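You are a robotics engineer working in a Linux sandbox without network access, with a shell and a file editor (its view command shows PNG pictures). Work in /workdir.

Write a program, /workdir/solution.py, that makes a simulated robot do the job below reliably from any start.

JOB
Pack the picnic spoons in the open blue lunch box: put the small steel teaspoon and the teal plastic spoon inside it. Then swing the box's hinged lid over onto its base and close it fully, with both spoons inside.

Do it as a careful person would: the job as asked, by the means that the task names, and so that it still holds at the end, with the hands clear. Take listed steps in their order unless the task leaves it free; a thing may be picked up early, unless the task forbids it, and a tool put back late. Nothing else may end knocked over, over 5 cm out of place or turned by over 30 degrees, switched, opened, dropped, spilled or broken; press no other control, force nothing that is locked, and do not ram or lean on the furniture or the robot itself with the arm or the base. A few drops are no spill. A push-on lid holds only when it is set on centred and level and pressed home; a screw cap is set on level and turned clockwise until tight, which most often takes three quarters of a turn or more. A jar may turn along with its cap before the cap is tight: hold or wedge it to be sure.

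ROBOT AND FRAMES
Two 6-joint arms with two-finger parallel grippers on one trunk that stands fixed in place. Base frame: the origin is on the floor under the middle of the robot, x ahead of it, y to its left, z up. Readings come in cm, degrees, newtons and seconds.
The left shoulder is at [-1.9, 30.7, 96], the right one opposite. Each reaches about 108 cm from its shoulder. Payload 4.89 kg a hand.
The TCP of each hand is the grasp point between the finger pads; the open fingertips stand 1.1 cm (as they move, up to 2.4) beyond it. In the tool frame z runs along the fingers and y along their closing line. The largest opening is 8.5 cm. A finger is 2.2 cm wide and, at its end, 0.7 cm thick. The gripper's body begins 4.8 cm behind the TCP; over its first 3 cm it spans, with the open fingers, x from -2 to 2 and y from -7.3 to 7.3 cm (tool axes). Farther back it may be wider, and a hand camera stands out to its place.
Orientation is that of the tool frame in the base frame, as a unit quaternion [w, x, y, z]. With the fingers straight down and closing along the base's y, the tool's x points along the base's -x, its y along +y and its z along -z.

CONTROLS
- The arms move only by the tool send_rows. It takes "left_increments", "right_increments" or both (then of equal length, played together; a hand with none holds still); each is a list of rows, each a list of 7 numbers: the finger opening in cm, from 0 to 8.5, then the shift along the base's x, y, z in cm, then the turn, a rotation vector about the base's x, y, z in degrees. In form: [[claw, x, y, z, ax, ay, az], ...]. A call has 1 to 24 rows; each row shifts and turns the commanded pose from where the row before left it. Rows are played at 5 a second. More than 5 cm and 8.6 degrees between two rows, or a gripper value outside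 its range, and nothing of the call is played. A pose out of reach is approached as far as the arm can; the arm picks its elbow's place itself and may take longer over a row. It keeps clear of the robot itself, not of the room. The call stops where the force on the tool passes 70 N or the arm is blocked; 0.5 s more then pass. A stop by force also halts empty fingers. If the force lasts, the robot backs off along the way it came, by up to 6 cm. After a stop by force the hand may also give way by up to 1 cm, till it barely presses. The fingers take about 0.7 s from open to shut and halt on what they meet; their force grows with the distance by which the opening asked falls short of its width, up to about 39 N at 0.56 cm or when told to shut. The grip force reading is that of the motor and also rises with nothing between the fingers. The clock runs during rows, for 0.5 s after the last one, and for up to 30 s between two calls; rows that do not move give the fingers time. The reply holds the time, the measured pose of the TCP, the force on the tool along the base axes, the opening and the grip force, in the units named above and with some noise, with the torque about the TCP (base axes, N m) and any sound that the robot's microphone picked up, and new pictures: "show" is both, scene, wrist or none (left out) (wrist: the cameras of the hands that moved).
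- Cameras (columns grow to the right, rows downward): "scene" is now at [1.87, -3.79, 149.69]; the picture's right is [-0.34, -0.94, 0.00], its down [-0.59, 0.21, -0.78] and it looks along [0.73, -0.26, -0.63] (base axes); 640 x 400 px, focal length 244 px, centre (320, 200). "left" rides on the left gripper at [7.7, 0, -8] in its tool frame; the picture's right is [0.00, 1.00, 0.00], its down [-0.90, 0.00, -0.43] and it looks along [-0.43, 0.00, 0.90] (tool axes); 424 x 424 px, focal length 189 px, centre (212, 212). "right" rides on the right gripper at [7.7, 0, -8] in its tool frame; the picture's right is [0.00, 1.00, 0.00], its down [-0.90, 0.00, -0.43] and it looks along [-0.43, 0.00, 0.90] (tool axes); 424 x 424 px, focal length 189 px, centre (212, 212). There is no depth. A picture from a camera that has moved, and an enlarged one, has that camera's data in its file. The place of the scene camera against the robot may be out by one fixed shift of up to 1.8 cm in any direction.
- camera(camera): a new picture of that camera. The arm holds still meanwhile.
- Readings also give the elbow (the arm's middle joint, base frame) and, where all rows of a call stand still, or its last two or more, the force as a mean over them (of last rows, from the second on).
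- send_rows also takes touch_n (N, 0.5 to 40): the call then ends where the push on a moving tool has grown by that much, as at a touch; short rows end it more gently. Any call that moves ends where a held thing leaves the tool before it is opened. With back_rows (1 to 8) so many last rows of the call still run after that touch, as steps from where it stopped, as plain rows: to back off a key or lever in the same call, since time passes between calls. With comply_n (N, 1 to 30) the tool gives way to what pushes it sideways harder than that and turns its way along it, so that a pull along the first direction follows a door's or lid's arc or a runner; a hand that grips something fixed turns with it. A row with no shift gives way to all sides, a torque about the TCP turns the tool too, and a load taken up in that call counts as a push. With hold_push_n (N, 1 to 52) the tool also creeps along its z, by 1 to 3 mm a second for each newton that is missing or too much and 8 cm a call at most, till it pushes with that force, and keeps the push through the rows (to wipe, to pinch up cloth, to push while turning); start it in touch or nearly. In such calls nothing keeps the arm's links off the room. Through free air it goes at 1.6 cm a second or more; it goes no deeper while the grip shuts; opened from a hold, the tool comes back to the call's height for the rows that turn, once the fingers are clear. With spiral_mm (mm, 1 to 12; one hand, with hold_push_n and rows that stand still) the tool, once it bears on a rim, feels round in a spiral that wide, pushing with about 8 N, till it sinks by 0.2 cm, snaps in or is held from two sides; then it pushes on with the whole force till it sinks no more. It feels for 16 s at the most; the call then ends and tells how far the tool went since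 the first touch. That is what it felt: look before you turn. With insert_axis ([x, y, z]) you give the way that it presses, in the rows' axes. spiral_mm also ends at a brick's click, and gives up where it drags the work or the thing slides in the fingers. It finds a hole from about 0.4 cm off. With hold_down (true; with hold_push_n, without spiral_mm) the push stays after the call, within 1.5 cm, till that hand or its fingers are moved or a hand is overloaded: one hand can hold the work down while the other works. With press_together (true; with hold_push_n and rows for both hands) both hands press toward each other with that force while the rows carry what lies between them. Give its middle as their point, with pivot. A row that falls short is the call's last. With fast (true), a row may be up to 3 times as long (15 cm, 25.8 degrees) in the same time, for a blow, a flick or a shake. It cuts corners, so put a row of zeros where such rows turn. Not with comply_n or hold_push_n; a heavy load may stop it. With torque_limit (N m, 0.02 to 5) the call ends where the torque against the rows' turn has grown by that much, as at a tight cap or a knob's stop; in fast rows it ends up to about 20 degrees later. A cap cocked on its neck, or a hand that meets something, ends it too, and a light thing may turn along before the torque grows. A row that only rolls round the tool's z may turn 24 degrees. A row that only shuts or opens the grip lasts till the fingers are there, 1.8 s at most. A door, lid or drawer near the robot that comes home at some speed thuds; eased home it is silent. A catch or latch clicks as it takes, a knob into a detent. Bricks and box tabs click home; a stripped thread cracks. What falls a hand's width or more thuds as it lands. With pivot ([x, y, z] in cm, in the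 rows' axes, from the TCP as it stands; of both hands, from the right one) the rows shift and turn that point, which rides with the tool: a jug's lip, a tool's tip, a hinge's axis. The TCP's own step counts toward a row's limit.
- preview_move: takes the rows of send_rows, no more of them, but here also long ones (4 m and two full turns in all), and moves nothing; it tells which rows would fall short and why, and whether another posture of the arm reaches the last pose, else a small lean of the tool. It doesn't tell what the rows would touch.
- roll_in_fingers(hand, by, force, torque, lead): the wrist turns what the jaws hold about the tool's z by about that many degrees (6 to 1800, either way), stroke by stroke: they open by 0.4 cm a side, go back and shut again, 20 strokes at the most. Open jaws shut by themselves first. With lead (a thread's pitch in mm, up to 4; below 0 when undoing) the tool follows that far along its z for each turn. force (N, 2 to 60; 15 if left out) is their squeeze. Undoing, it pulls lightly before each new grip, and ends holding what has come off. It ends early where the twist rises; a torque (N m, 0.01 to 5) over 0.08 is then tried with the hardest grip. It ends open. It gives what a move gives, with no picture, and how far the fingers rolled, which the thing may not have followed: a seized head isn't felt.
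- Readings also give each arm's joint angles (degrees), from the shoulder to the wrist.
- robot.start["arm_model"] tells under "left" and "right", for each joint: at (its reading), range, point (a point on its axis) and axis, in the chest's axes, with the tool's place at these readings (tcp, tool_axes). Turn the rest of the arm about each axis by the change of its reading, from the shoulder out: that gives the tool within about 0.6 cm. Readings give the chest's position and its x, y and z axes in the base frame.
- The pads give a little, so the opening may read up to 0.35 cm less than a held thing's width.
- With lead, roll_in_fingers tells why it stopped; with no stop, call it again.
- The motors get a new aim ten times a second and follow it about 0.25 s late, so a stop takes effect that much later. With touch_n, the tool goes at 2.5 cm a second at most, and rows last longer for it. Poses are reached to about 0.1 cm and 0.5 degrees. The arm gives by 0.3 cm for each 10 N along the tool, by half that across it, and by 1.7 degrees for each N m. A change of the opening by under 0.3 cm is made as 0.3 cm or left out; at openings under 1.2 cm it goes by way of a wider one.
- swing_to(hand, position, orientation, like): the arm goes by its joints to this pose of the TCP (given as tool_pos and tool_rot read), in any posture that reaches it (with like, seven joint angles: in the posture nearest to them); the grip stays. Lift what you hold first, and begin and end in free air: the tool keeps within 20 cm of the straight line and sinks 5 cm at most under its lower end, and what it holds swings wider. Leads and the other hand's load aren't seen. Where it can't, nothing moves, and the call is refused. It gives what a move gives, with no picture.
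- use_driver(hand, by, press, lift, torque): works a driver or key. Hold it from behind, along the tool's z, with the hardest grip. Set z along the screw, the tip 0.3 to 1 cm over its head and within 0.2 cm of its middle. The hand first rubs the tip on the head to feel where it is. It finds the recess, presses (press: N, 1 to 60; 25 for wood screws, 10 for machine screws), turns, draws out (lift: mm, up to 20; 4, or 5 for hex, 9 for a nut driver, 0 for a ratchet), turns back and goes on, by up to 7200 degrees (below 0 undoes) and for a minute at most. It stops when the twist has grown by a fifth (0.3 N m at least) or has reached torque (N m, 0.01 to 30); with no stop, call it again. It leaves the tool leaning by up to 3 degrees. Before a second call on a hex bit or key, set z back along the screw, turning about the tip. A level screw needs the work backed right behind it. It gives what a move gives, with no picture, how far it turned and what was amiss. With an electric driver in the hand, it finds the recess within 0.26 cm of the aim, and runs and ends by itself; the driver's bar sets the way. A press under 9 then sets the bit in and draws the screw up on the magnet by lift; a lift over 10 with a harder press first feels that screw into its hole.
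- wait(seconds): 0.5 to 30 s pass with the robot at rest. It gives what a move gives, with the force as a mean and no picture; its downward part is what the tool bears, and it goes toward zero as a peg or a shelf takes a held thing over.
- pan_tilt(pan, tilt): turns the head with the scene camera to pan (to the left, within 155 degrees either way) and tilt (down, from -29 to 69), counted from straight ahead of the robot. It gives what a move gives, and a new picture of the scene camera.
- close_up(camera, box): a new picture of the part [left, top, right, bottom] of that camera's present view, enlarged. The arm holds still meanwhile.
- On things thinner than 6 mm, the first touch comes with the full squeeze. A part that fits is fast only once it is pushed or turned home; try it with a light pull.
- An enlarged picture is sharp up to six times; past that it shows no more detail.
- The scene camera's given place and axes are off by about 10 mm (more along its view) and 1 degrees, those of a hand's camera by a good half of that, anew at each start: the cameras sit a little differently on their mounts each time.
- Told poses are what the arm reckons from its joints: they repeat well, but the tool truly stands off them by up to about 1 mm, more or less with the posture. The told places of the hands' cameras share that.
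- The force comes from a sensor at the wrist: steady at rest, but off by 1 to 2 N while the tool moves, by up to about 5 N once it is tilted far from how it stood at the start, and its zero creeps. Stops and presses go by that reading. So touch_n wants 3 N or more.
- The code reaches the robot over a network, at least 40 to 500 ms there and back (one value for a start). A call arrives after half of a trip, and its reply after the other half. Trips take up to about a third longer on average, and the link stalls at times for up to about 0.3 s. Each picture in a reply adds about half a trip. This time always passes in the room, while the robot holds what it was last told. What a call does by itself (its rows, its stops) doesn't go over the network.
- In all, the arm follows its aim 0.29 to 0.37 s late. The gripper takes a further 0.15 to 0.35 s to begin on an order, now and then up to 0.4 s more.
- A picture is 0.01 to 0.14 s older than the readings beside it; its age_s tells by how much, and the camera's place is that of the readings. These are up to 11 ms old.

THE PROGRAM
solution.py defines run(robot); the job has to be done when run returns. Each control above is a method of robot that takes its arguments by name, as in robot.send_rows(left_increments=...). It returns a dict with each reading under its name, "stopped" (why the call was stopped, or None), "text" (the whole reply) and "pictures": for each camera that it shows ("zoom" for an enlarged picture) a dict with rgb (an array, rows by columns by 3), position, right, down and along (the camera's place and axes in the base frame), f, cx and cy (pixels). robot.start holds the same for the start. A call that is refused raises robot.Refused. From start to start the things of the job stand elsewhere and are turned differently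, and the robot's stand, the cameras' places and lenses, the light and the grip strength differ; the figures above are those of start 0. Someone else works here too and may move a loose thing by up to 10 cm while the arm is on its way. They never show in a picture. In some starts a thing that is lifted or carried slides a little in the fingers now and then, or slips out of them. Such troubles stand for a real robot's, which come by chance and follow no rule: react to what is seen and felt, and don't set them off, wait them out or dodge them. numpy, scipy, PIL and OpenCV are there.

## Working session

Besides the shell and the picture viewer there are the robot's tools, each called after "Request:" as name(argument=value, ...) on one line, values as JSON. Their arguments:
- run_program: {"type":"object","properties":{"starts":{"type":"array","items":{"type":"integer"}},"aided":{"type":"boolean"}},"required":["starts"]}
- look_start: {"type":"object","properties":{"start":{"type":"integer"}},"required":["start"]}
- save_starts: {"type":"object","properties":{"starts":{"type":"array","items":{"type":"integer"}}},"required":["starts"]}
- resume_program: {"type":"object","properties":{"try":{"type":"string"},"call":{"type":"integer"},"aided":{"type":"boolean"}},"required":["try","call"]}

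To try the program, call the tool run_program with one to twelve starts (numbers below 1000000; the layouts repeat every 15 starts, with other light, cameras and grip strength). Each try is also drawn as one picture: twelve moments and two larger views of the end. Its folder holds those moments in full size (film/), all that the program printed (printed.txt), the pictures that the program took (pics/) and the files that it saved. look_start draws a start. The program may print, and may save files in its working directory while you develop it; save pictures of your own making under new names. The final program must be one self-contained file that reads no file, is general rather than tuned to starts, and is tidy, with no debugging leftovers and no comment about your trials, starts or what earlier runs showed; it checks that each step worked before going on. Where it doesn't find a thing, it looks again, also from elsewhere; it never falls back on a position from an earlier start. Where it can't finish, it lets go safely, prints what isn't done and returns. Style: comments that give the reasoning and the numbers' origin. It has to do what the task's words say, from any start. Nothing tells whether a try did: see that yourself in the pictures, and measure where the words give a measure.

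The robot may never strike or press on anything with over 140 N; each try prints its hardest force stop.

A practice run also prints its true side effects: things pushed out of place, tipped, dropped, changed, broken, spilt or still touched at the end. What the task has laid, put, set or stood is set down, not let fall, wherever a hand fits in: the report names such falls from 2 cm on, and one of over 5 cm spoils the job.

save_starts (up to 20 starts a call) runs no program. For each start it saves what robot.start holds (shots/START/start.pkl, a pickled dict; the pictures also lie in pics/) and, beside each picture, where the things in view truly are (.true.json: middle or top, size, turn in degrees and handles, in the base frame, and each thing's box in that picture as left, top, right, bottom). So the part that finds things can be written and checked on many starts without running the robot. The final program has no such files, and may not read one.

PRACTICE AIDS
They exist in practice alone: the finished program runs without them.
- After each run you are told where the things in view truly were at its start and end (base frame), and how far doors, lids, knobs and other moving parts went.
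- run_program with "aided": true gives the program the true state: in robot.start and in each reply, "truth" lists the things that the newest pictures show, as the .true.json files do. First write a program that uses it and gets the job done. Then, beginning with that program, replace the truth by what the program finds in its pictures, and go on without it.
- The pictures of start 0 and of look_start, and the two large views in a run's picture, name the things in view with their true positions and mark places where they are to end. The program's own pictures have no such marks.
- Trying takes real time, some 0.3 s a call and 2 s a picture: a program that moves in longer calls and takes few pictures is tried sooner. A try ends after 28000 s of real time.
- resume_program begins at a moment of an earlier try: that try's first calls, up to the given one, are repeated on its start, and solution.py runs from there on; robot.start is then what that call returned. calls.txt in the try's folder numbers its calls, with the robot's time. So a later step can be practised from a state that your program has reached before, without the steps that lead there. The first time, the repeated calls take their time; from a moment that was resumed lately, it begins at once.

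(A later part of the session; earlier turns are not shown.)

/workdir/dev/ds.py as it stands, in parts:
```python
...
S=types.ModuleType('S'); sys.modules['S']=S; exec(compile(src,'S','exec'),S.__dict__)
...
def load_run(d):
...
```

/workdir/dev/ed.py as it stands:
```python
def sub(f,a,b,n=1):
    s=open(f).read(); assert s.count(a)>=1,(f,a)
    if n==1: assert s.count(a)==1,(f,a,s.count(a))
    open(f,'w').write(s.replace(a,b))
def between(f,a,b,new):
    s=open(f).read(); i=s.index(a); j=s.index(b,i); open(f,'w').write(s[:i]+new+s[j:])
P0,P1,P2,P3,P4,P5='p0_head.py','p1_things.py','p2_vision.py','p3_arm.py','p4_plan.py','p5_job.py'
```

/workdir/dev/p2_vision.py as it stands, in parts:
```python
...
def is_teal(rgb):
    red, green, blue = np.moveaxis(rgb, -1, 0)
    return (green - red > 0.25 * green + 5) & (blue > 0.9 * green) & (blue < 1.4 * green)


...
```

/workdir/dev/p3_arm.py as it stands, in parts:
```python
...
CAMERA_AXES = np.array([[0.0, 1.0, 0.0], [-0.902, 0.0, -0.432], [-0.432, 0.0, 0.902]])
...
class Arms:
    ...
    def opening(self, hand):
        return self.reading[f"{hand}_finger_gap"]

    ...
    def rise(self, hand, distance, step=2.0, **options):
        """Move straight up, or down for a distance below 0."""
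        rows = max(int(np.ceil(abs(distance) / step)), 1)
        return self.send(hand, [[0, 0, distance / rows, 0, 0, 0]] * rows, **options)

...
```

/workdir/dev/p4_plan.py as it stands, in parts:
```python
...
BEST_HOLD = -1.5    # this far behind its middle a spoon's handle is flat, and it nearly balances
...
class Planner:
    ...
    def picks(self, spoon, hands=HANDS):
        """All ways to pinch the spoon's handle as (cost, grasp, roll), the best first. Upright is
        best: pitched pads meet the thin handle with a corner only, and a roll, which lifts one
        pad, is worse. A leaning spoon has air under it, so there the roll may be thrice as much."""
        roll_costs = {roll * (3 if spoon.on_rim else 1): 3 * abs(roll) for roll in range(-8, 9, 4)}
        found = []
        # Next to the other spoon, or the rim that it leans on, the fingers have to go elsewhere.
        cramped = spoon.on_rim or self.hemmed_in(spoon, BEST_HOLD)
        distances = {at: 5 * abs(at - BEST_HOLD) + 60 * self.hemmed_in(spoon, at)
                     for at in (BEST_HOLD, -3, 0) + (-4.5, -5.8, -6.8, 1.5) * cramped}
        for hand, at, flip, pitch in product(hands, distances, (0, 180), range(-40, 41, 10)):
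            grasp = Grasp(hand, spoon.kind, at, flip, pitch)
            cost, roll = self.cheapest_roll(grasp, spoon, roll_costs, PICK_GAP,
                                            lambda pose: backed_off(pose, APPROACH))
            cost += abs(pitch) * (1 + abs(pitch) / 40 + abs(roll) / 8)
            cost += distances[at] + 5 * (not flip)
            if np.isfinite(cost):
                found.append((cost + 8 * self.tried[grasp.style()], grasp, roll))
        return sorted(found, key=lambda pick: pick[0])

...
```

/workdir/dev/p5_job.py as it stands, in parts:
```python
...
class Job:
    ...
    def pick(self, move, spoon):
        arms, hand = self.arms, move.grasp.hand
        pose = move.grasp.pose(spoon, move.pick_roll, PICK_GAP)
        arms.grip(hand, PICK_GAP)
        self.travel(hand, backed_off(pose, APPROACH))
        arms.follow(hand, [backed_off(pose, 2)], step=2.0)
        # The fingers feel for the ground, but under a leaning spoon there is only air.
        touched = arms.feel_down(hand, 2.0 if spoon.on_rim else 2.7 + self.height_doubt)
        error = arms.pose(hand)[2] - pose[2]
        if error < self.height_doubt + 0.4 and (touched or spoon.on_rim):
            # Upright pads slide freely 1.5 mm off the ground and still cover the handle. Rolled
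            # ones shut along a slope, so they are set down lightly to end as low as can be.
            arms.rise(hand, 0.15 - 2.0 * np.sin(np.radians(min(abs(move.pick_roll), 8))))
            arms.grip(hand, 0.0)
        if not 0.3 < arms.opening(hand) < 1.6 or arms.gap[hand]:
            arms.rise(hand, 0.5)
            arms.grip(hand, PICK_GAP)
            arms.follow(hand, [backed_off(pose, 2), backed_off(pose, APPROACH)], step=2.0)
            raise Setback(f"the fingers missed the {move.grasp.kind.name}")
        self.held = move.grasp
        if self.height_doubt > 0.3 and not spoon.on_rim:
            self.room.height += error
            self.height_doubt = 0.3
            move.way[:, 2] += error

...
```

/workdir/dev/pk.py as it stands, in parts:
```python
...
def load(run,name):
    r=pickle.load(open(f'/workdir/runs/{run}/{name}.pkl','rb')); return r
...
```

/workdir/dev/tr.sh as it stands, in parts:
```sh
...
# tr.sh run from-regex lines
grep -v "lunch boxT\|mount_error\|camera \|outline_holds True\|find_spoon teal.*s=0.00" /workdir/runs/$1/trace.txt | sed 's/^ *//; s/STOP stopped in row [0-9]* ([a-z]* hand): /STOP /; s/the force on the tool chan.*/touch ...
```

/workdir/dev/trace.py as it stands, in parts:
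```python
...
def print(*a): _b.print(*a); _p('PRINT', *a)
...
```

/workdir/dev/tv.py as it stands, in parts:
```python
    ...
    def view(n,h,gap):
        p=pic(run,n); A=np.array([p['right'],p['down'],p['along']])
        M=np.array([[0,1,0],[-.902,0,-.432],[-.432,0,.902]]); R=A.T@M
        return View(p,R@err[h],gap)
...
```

Request:
run_program(starts=[118,131,52,122,114,113], aided=true)

```text
start 118: the program ran to its end; ended at 415 s after 160 calls; force stops 0; side effects: none; picture: runs/033_start118/film.png
truly, at the start (base frame, cm): teaspoon middle [58.9, 14.6, 91.7], turned -93.0 degrees; lunch box top [79.1, -9.6, 91.4], turned -137.0 degrees; teal plastic spoon middle [65.7, 30.6, 91.7], turned -80.0 degrees; lunch box lid middle [86.7, -17.8, 102.0], turned to 105.0 degrees (shut 0.0, open 105.0); lid middle [82.4, -32.3, 112.0], turned 179.0 degrees; water bottle middle [82.4, -32.3, 101.6], turned 179.0 degrees
truly, at the end (base frame, cm): lunch box lid middle [79.0, -9.4, 97.7], turned to -0.0 degrees (shut 0.0, open 105.0); lid middle [82.4, -32.3, 112.0], turned 179.0 degrees
truly, parts that move: lunch box lid turns from 0 (shut) to 105 (open) degrees: 105 at the start, -0 to 105 on the way, -0 at the end; left dish cupboard cupboard door turns from 0 (shut) to 94 (open) degrees: 0 at the start, 0 to 0 on the way, 0 at the end; top dish cupboard drawer slides from 0 (shut) to 475 (open) mm: 0 at the start, 0 to 0 on the way, 0 at the end; second dish cupboard drawer slides from 0 (shut) to 475 (open) mm: 0 at the start, 0 to 0 on the way, 0 at the end
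Trying again: the fingers missed the steel teaspoon.
Trying again: the teal spoon has slid in the fingers.
Trying again: the steel teaspoon slipped out of the fingers.
Done: both spoons are in the lunch box and its lid is latched.

start 131: the program ran to its end; ended at 322 s after 132 calls; force stops 0; side effects: none; picture: runs/033_start131/film.png
truly, at the start (base frame, cm): teaspoon middle [78.2, 20.5, 91.7], turned -177.0 degrees; lunch box top [73.7, -22.2, 91.4], turned -98.0 degrees; teal plastic spoon middle [64.3, 29.6, 91.7], turned -76.0 degrees; lunch box lid middle [84.8, -23.8, 102.0], turned to 105.0 degrees (shut 0.0, open 105.0); lid middle [88.2, -35.7, 112.0], turned -177.0 degrees; lunch box middle [73.7, -22.2, 93.1], turned -98.0 degrees
truly, at the end (base frame, cm): lunch box lid middle [73.5, -22.2, 97.7], turned to -0.0 degrees (shut 0.0, open 105.0)
truly, parts that move: lunch box lid turns from 0 (shut) to 105 (open) degrees: 105 at the start, 0 to 105 on the way, -0 at the end; top dish cupboard drawer slides from 0 (shut) to 475 (open) mm: 0 at the start, 0 to 0 on the way, 0 at the end; second dish cupboard drawer slides from 0 (shut) to 475 (open) mm: 0 at the start, 0 to 0 on the way, 0 at the end; left dish cupboard cupboard door turns from 0 (shut) to 94 (open) degrees: 0 at the start, 0 to 0 on the way, 0 at the end
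Trying again: the fingers missed the steel teaspoon.
Trying again: the steel teaspoon slipped out of the fingers.
Done: both spoons are in the lunch box and its lid is latched.

start 52: the program ran to its end; ended at 406 s after 163 calls; force stops 0; side effects: none; picture: runs/033_start52/film.png
truly, at the start (base frame, cm): teaspoon middle [81.8, 1.3, 91.7], turned 166.0 degrees; lunch box top [71.3, -19.0, 91.4], turned 64.0 degrees; teal plastic spoon middle [72.5, 22.3, 91.7], turned 107.0 degrees; lunch box lid middle [61.3, -14.0, 102.0], turned to 105.0 degrees (shut 0.0, open 105.0); lunch box middle [71.3, -19.0, 93.1], turned 64.0 degrees
truly, at the end (base frame, cm): lunch box lid middle [71.6, -19.1, 97.7], turned to -0.0 degrees (shut 0.0, open 105.0)
truly, parts that move: lunch box lid turns from 0 (shut) to 105 (open) degrees: 105 at the start, 0 to 105 on the way, -0 at the end; top dish cupboard drawer slides from 0 (shut) to 475 (open) mm: 0 at the start, 0 to 0 on the way, 0 at the end; second dish cupboard drawer slides from 0 (shut) to 475 (open) mm: 0 at the start, 0 to 0 on the way, 0 at the end; left dish cupboard cupboard door turns from 0 (shut) to 94 (open) degrees: 0 at the start, 0 to 0 on the way, 0 at the end
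Trying again: the fingers missed the steel teaspoon.
Trying again: the teal spoon has slid in the fingers.
Trying again: the fingers missed the steel teaspoon.
Trying again: the fingers missed the steel teaspoon.
Trying again: the fingers missed the steel teaspoon.
Done: both spoons are in the lunch box and its lid is latched.

start 122: the program ran to its end; ended at 236 s after 99 calls; force stops 0; side effects: none; picture: runs/033_start122/film.png
truly, at the start (base frame, cm): teaspoon middle [58.4, 6.5, 91.7], turned -42.0 degrees; lunch box top [80.9, -24.5, 91.4], turned -23.0 degrees; teal plastic spoon middle [64.2, 28.6, 91.7], turned -168.0 degrees; lunch box lid middle [85.3, -14.2, 102.0], turned to 105.0 degrees (shut 0.0, open 105.0)
truly, at the end (base frame, cm): lunch box lid middle [80.8, -24.7, 97.7], turned to -0.0 degrees (shut 0.0, open 105.0); lid middle [81.0, -41.4, 112.0], turned -178.0 degrees; water bottle middle [81.0, -41.4, 101.6], turned -178.0 degrees
truly, parts that move: lunch box lid turns from 0 (shut) to 105 (open) degrees: 105 at the start, -0 to 105 on the way, -0 at the end; top dish cupboard drawer slides from 0 (shut) to 475 (open) mm: 0 at the start, 0 to 0 on the way, 0 at the end; left dish cupboard cupboard door turns from 0 (shut) to 94 (open) degrees: 0 at the start, 0 to 0 on the way, 0 at the end; second dish cupboard drawer slides from 0 (shut) to 475 (open) mm: 0 at the start, 0 to 0 on the way, 0 at the end
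Done: both spoons are in the lunch box and its lid is latched.

start 114: the program ran to its end; ended at 346 s after 119 calls; force stops 0; side effects: none; picture: runs/033_start114/film.png
truly, at the start (base frame, cm): teaspoon middle [68.1, 11.3, 91.7], turned 45.0 degrees; lunch box top [75.8, -8.1, 91.4], turned 43.0 degrees; teal plastic spoon middle [81.6, 19.5, 91.7], turned -67.0 degrees; lunch box lid middle [68.2, 0.1, 102.0], turned to 105.0 degrees (shut 0.0, open 105.0)
truly, at the end (base frame, cm): lunch box lid middle [76.0, -8.3, 97.7], turned to -0.0 degrees (shut 0.0, open 105.0)
truly, parts that move: lunch box lid turns from 0 (shut) to 105 (open) degrees: 105 at the start, -0 to 105 on the way, -0 at the end; left dish cupboard cupboard door turns from 0 (shut) to 94 (open) degrees: 0 at the start, 0 to 0 on the way, 0 at the end; top dish cupboard drawer slides from 0 (shut) to 475 (open) mm: 0 at the start, 0 to 0 on the way, 0 at the end; second dish cupboard drawer slides from 0 (shut) to 475 (open) mm: 0 at the start, 0 to 0 on the way, 0 at the end
Trying again: the steel teaspoon slipped out of the fingers.
Trying again: the fingers missed the steel teaspoon.
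Done: both spoons are in the lunch box and its lid is latched.

start 113: the program ran to its end; ended at 189 s after 99 calls; force stops 0; side effects: none; picture: runs/033_start113/film.png
truly, at the start (base frame, cm): teaspoon middle [70.2, 3.4, 91.7], turned -56.0 degrees; lunch box top [64.9, -26.1, 91.4], turned 142.0 degrees; teal plastic spoon middle [66.5, 14.1, 91.7], turned -180.0 degrees; lunch box lid middle [58.0, -34.9, 102.0], turned to 105.0 degrees (shut 0.0, open 105.0); lid middle [79.4, -47.6, 112.0], turned 179.0 degrees; lunch box middle [64.9, -26.1, 93.1], turned 142.0 degrees
truly, at the end (base frame, cm): lunch box lid middle [65.1, -25.9, 97.7], turned to -0.0 degrees (shut 0.0, open 105.0); lid middle [79.4, -47.6, 112.0], turned 179.0 degrees; lunch box middle [64.9, -26.1, 93.1], turned 142.0 degrees; water bottle middle [79.4, -47.6, 101.6], turned 179.0 degrees
truly, parts that move: lunch box lid turns from 0 (shut) to 105 (open) degrees: 105 at the start, -0 to 105 on the way, -0 at the end; top dish cupboard drawer slides from 0 (shut) to 475 (open) mm: 0 at the start, 0 to 0 on the way, 0 at the end; left dish cupboard cupboard door turns from 0 (shut) to 94 (open) degrees: 0 at the start, 0 to 0 on the way, 0 at the end; second dish cupboard drawer slides from 0 (shut) to 475 (open) mm: 0 at the start, 0 to 0 on the way, 0 at the end
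Trying again: the teal spoon has slid in the fingers.
Done: both spoons are in the lunch box and its lid is latched.
```

```bash
cd /workdir/runs; grep "SEAT" 033_*/trace.txt | sed 's/.trace.txt: *SEAT//; s/033_start//'
```

```text
113 stee right at-1.5 f180 p0 gap 0.72 0.72 px 0 0 change 0.00
113 teal right at-1.5 f180 p0 gap 0.84 0.84 px 6144 4800 change 0.28
113 teal right at-1.5 f0 p0 gap 0.84 0.84 px 2824 2777 change 0.12
114 teal left at-1.5 f180 p0 gap 0.84 0.84 px 5702 5649 change 0.02
114 stee left at0.0 f180 p0 gap 0.63 0.63 px 0 0 change 0.00
118 teal right at-1.5 f180 p0 gap 0.84 0.84 px 6369 4931 change 0.30
118 teal right at-1.5 f0 p0 gap 0.84 0.84 px 3004 2776 change 0.09
118 stee left at-1.5 f0 p0 gap 0.77 0.77 px 0 0 change 0.00
122 stee right at-1.5 f180 p0 gap 0.7 0.7 px 0 0 change 0.00
122 teal right at-1.5 f180 p0 gap 0.86 0.86 px 7182 7220 change 0.11
131 teal right at-1.5 f180 p0 gap 0.88 0.88 px 7400 7193 change 0.04
131 stee left at-1.5 f180 p0 gap 0.76 0.76 px 0 0 change 0.00
131 stee left at-1.5 f0 p0 gap 0.72 0.72 px 0 0 change 0.00
52 teal left at-1.5 f180 p0 gap 0.83 0.83 px 7114 5601 change 0.28
52 teal left at-1.5 f0 p0 gap 0.83 0.81 px 3358 3115 change 0.10
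52 stee right at0.0 f0 p0 gap 0.65 0.65 px 0 0 change 0.00
```

```bash
cd /workdir/runs; for r in 113 118 52 122; do echo == $r; grep "TRUE teal\|SEAT teal\|  seat \|TRUE teasp" 033_start$r/trace.txt | grep -B7 "SEAT teal" | grep -v "teasp" | sed 's/^ *//; s/TRUE teal plastic spoon \[.*, //; s/\] [-0-9.]* / t/; s/seat.*/seat/; s/SEAT teal.* f/f/; s/gap.*px//' | tr '\n' ';'; echo; done; grep "find_spoon stee\|TRUE teasp\|PRINT\|choose.*stee\|^slide\|STOP\|^pick" 033_start52/trace.txt | sed 's/^ *//; s/ [0-9.]*s$//; s/STOP.*/STOP/' | awk '!/find.*s=0\.[0-2]/' | cut -c1-90 | head -44
```

```text
== 113
91.7 t4;seat;94.1 t4;94.0 t15;seat;f180 p0  6144 4800 change 0.28;--;92.0 t1;91.7 t2;91.7 t6;seat;94.1 t6;94.1 t7;seat;f0 p0  2824 2777 change 0.12;
== 118
91.7 t3;91.7 t1;seat;93.1 t15;94.1 t12;94.1 t12;seat;f180 p0  6369 4931 change 0.30;--;91.7 t1;91.7 t5;91.7 t6;seat;94.1 t6;94.8 t11;seat;f0 p0  3004 2776 change 0.09;
== 52
91.7 t5;seat;93.4 t13;94.1 t17;94.0 t17;seat;f180 p0  7114 5601 change 0.28;--;91.7 t5;seat;94.2 t5;95.0 t9;95.0 t9;seat;f0 p0  3358 3115 change 0.10;
== 122
91.7 t1;92.0 t1;91.7 t0;seat;94.1 t0;94.1 t5;seat;f180 p0  7182 7220 change 0.11;
TRUE teaspoon [81.8, 1.3, 91.7] 166.0 0
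find_spoon stee[81.5  1.9 91.9] 168 s=0.59
find_spoon stee[81.7  1.3 91.9] 165 s=0.96
choose_move -> move 63 right at-1.5 f180 p-10 r0,-12 stee[ 69.7 -17.8  92.3] 63 s=0.00  0 
pick t 34.2
TRUE teaspoon [85.2, -5.1, 91.7] 162.0 13
#22 t53.5 r n15 [82.84, 1.09, 93.51] Fz 0.9 gap 3.2 STOP
TRUE teaspoon [86.2, -6.8, 91.7] 160.0 18
PRINT Trying again: the fingers missed the steel teaspoon.
pick t 74.0
#36 t91.3 l n15 [73.18, 20.86, 93.37] Fz 1.1 gap 3.2 STOP
#44 t107.1 l n11 [73.17, 20.85, 93.56] Fz 0.6 gap 0.83 STOP
PRINT Trying again: the teal spoon has slid in the fingers.
find_spoon stee[85.7 -6.7 91.7] 158 s=0.74
find_spoon stee[86.  -6.8 91.7] 159 s=0.92
choose_move -> move 68 right at-1.5 f0 p10 r0,12 stee[ 69.8 -18.   92.1] 63 s=0.00  0 h=90
pick t 131.6
#57 t147.8 r n10 [87.17, -7.24, 93.51] Fz 1.1 gap 3.2 STOP
TRUE teaspoon [86.1, -7.2, 92.1] 169.0 92
TRUE teaspoon [86.1, -7.2, 92.6] 169.0 92
TRUE teaspoon [86.1, -7.9, 91.7] -176.0 13
PRINT Trying again: the fingers missed the steel teaspoon.
find_spoon stee[78.5 -7.7 91.7] -4 s=0.32
pick t 174.3
#72 t193.1 l n10 [72.96, 20.89, 93.35] Fz 0.5 gap 3.17 STOP
#82 t210.9 l n18 [71.87, -20.84, 93.96] Fz 1.4 gap 0.81 STOP
find_spoon stee[86.7 -7.9 91.7] -176 s=0.79
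find_spoon stee[86.5 -7.8 91.7] -175 s=0.84
choose_move -> move 73 right at-1.5 f180 p-10 r0,-12 stee[ 69.4 -17.8  92.1] 64 s=0.00  1 
pick t 234.7
#95 t247.6 r n10 [87.76, -7.71, 93.52] Fz 0.4 gap 3.2 STOP
TRUE teaspoon [86.1, -7.6, 92.2] 175.0 87
TRUE teaspoon [86.1, -7.6, 92.5] 175.0 87
TRUE teaspoon [86.1, -7.2, 91.7] 156.0 13
PRINT Trying again: the fingers missed the steel teaspoon.
find_spoon stee[86.3 -7.  91.7] 157 s=0.95
find_spoon stee[86.  -7.1 91.7] 157 s=0.91
choose_move -> move 78 right at-1.5 f180 p-10 r0,-12 stee[ 69.7 -18.   92.1] 64 s=0.00  1 
pick t 272.5
#111 t292.7 r n10 [87.07, -7.58, 93.49] Fz 1.0 gap 3.2 STOP
TRUE teaspoon [86.3, -6.9, 92.1] 147.0 87
TRUE teaspoon [86.2, -6.9, 92.6] 147.0 87
TRUE teaspoon [86.2, -6.7, 91.7] 133.0 13
PRINT Trying again: the fingers missed the steel teaspoon.
```

```bash
cd /workdir/runs; for f in $(grep -l "missed the steel" 0[123]*/trace.txt); do grep "choose_move\|gap 0\.[0-9]\|TRUE teasp\|missed the steel" $f | awk -v f=$f '/choose/{c=$5" "$6" "$7" "$8; g=""; t=""} / gap /{if(g=="" && /n1 /){for(i=1;i<=NF;i++) if($i=="gap") g=$(i+1)}} /TRUE/{t=t" "$NF} /missed/{print substr(f,1,12),c,"gap",g,"tilts",t}'; done | grep -v "gap 0.0 "; cd ../dev; cat > e.py <<'E'
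from ed import *
sub(P4,'''                     for at in (BEST_HOLD, -3, 0) +''','''                     for at in (BEST_HOLD, 0, -3) +''')
sub(P4,"cost += distances[at] + 5 * (not flip)","cost += distances[at] + 5 * (not flip) + 10 * self.tried[spoon.kind, at]")
sub(P5,'''or arms.gap[hand]:
            arms.rise(hand, 0.5)''','''or arms.gap[hand]:
            # A slight opening means that the handle rolled onto its edge: pinch it elsewhere next.
            self.plan.tried[spoon.kind, move.grasp.at] += arms.opening(hand) > 0.08
            arms.rise(hand, 0.5)''')
E
python e.py
```

```text
013_start49/ left at-3.0 f180 p30 gap 0.26 tilts  91 91 13
020_start64/ right at-3.0 f180 p20 gap 0.27 tilts  93 92 13
022_start49/ left at-3.0 f0 p-30 gap 0.23 tilts  93 93 18
033_start114 left at-1.5 f180 p0 gap 0.28 tilts  84 83 13
033_start52/ right at-1.5 f0 p10 gap 0.29 tilts  92 92 13
033_start52/ right at-1.5 f180 p-10 gap 0.29 tilts  87 87 13
033_start52/ right at-1.5 f180 p-10 gap 0.29 tilts  87 87 13
```

```bash
cd /workdir/dev; cat > e.py <<'E'
from ed import *
sub(P5,'''            # A slight opening means that the handle rolled onto its edge: pinch it elsewhere next.
''','''            # Unless the fingers shut on nothing, they met something or rolled the handle onto its
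            # edge: the next pinch had better be elsewhere along it.
''')
E
python e.py; cat > t41.py <<'E'
from t12 import *
import cv2
rows=[]
for run in ('033_start113','033_start118'):
    D=[r for r in load(run) if r['held'] and r['step']=='carry']
    T=[]
    for r in D:
        v=view(r); m=S.is_teal(v.rgb)[60:330,150:280]
        if 1500<m.sum()<4200:
            im=v.rgb[60:330,150:280].clip(0,255).astype(np.uint8).copy(); im[m^S.ndimage.binary_erosion(m)]=[255,0,0]; T.append(im)
    rows+=T[:2]
Image.fromarray(np.hstack(rows)).resize((1040,540)).save('z.png')
E
python t41.py
```

```text
(no output)
```

View /workdir/dev/z.png

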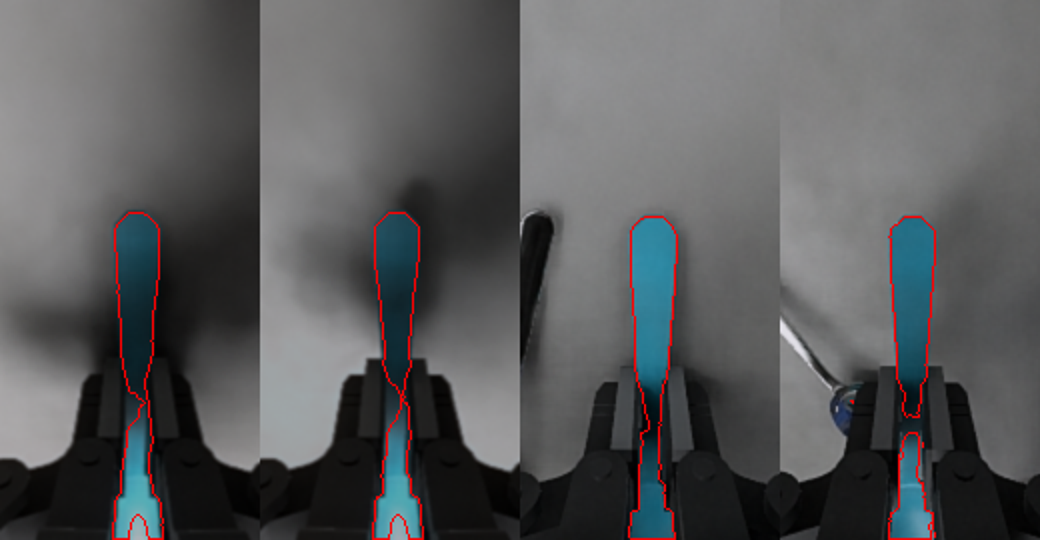

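```bash
cd /workdir/dev; cat > t42.py <<'E'
from t12 import *
for d in sorted(glob.glob('/workdir/runs/'+sys.argv[1])):
    D=[r for r in load_run(d) if r['held'] and r['step']=='carry']
    o=[]
    for a,b in zip(D,D[1:]):
        if b['n']-a['n']>5: continue
        M=[]
        for r in (a,b):
            v=view(r); m=S.is_teal(v.rgb)&v.open; m[:,:150]=0; m[:,280:]=0; M.append(S.ndimage.binary_fill_holes(m))
        if M[0].sum()>500: o.append('%d %d %.2f'%(M[0].sum(),M[1].sum(),(M[0]^M[1]).sum()/(M[0]|M[1]).sum()))
    print(d[-8:],*o,sep=' | ')
# expected change of the handle's picture for a slide, camera on the handle's side
def mask(tilt,drop):
    import cv2
    s=np.linspace(0,5.7,20); w=np.interp(s,[-3.7,5.7],[.6,1.15])/2; z0=1.3+0.8*(s/5.7)**2; t=np.radians(tilt)
    x=s*np.cos(t)+(z0-1.3)*np.sin(t); z=1.3+drop-s*np.sin(t)+(z0-1.3)*np.cos(t)
    P=np.vstack([np.c_[x,w,z],np.c_[x,-w,z][::-1]]); L=(P-S.CAMERA_AT)@S.CAMERA_AXES.T
    m=np.zeros((424,424),np.uint8); cv2.fillPoly(m,[np.int32((212+189*L[:,:2]/L[:,2:])*16)],1,shift=4); m[219:]=0; return m>0
for t,d in ((12,0),(12,.35),(12,.7),(24,.7)):
    a,b=mask(0,0),mask(t,d); print(t,d,a.sum(),b.sum(),round((a^b).sum()/(a|b).sum(),2))
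E
python t42.py '033_*'
```

```text
start113 | 5119 3666 0.30 | 1095 1066 0.05
start114 | 4724 4682 0.01
start118 | 5275 3679 0.30 | 1136 1080 0.05
start122 | 6095 6013 0.10
start131 | 6100 5983 0.02
_start52 | 5983 4332 0.28 | 1408 1419 0.04
12 0 1138 1170 0.17
12 0.35 1138 1172 0.1
12 0.7 1138 1138 0.05
24 0.7 1138 1024 0.3
```

```bash
cd /workdir/dev; ls; wc -l p*.py; cat build.sh; grep -n "def seat" -A75 p5_job.py
```

```text
all.png
allpics.py
bak1
bak2
bak3
bak4
build.sh
cands.pkl
ds.py
e.py
e1.py
e2.py
e3.py
e4.py
e5.py
ed.py
edge.py
fitmodel.py
holds.py
holds2.py
inj.sh
inject.py
inject2.py
mont.py
mont_026.png
mont_027.png
mos.py
p0_head.py
p1_things.py
p2_vision.py
p3_arm.py
p4_plan.py
p5_job.py
pk.py
t1.py
t10.py
t11.py
t12.py
t13.py
t14.py
t15.py
t16.py
t17.py
t18.py
t19.py
t2.py
t20.py
t21.py
t22.py
t23.py
t24.py
t25.py
t26.py
t27.py
t3.py
t30.py
t31.py
t32.py
t33.py
t34.py
t35.py
t36.py
t37.py
t38.py
t39.py
t4.py
t40.py
t41.py
t42.py
t5.py
t6.py
t7.py
t8.py
t9.py
tp.py
tp2.py
tr.sh
trace.py
tv.py
xlib.py
z.png
z118.png
   51 p0_head.py
  166 p1_things.py
  452 p2_vision.py
  179 p3_arm.py
  468 p4_plan.py
  527 p5_job.py
   16 pk.py
 1859 total
#!/bin/bash
cd /workdir/dev; cat p0_head.py p1_things.py p2_vision.py p3_arm.py p4_plan.py p5_job.py > ../solution.py
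[ "$1" = dev ] && cat trace.py $2 >> ../solution.py
python3 -m py_compile ../solution.py && rm -rf ../__pycache__ && wc -l ../solution.py
75:    def seat(self):
76-        """How the spoon sits in the fingers: their opening, and the pixels of the hand's picture
77-        that have its colour. Steel has none of its own, but it tends to roll rather than tip, and
78-        that shows in the opening."""
79-        hand = self.held.hand
80-        view, (centres, radii) = self.arms.look(hand), self.spoon_in_hand()
81-        outline = is_teal(view.rgb) & view.discs(centres, radii + 1.0) & (self.held.kind is TEAL)
82-        return self.arms.opening(hand), ndimage.binary_fill_holes(outline)
83-
84-    def check_seat(self, gap, outline):
85-        """A spoon that has slid in the fingers may hang low enough to catch the box's rim."""
86-        gap_now, outline_now = self.seat()
87-        change = (outline ^ outline_now).sum() / max((outline | outline_now).sum(), 1)
88-        if (abs(gap_now - gap) > 0.25 or change > 0.2) and self.regrasps < 4:
89-            self.regrasps += 1
90-            raise Setback(f"the {self.held.kind.name} has slid in the fingers")
91-
92-    def note_lost(self):
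93-        """The held spoon is to be looked for under the hand; no score marks that as a guess."""
94-        below = self.room.lying_at(self.arms.pose(self.held.hand)[:3])
95-        self.spoons[self.held.kind] = Spoon(self.held.kind, below, 0.0)
96-
97-    # ---- looking
98-
99-    def look(self, hand):
100-        """A new view from the hand, without the spoon in the fingers."""
101-        view = self.arms.look(hand)
102-        self.views.append(view)
103-        if self.held:
104-            centres, radii = self.spoon_in_hand()
105-            view.hide(centres, radii + 0.5)
106-        if self.room:
107-            refit_edge(view, self.room)
108-        return view
109-
110-    def go_and_see(self, hands, points, ranges, near=None, whole_box=False):
111-        """Bring whichever of the hands does it best to look at the points, and name that hand."""
112-        options = [(*self.plan.viewpoint(hand, points, ranges,
113-                                         self.arms.pose(hand) if near is None else near,
114-                                         self.balls(hand), self.arms.gap[hand], whole_box), hand)
115-                   for hand in hands]
116-        cost, pose, hand = min(options, key=lambda option: option[0])
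117-        if not np.isfinite(cost):
118-            raise Setback("no hand can look there")
119-        self.travel(hand, pose)
120-        return hand
121-
122-    def furnish(self, views, box):
123-        """Set the room up from wide views, with the counter at the box's foot. True if done."""
124-        edge = find_front_edge(views, box.origin[2])
125-        if edge:
126-            self.room = Room(*edge, box.origin[2], box, find_bottle(views, box.origin[2]))
127-            self.plan = Planner(self.room, self.spoons)
128-        return bool(edge)
129-
130-    def survey(self):
131-        """Find counter, box and bottle from the parking places, or from others near them."""
132-        for hand in HANDS:
133-            self.arms.follow(hand, [PARKED[hand]])
134-            self.arms.calibrate(hand)
135-            self.arms.grip(hand, 0.0)
136-        for change in ([0, 0, 0, 0, 0, 0], [0, 0, 4, 0, 10, 0], [0, 0, 4, 0, -14, 0]):
137-            for hand in HANDS:
138-                self.arms.follow(hand, [PARKED[hand] + change])
139-            views = [self.look(hand) for hand in HANDS]
140-            box, overlap = find_box(views, USUAL_COUNTER_HEIGHT, self.height_doubt)
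141-            if overlap > GOOD_OVERLAP - 0.1 and self.furnish(views, box):
142-                # The box's size in a nearer view gives the counter's height better.
143-                self.height_doubt = 1.5
144-                self.attempt(self.view_box, HANDS, [LID_OPEN])
145-                self.furnish(views, self.room.box)
146-                return
147-        raise CannotFinish("the open lunch box was not found on the counter")
148-
149-    def refit_box(self, views, lids):
150-        """Take the box's place from these views if they show enough of it. True if they do."""
```

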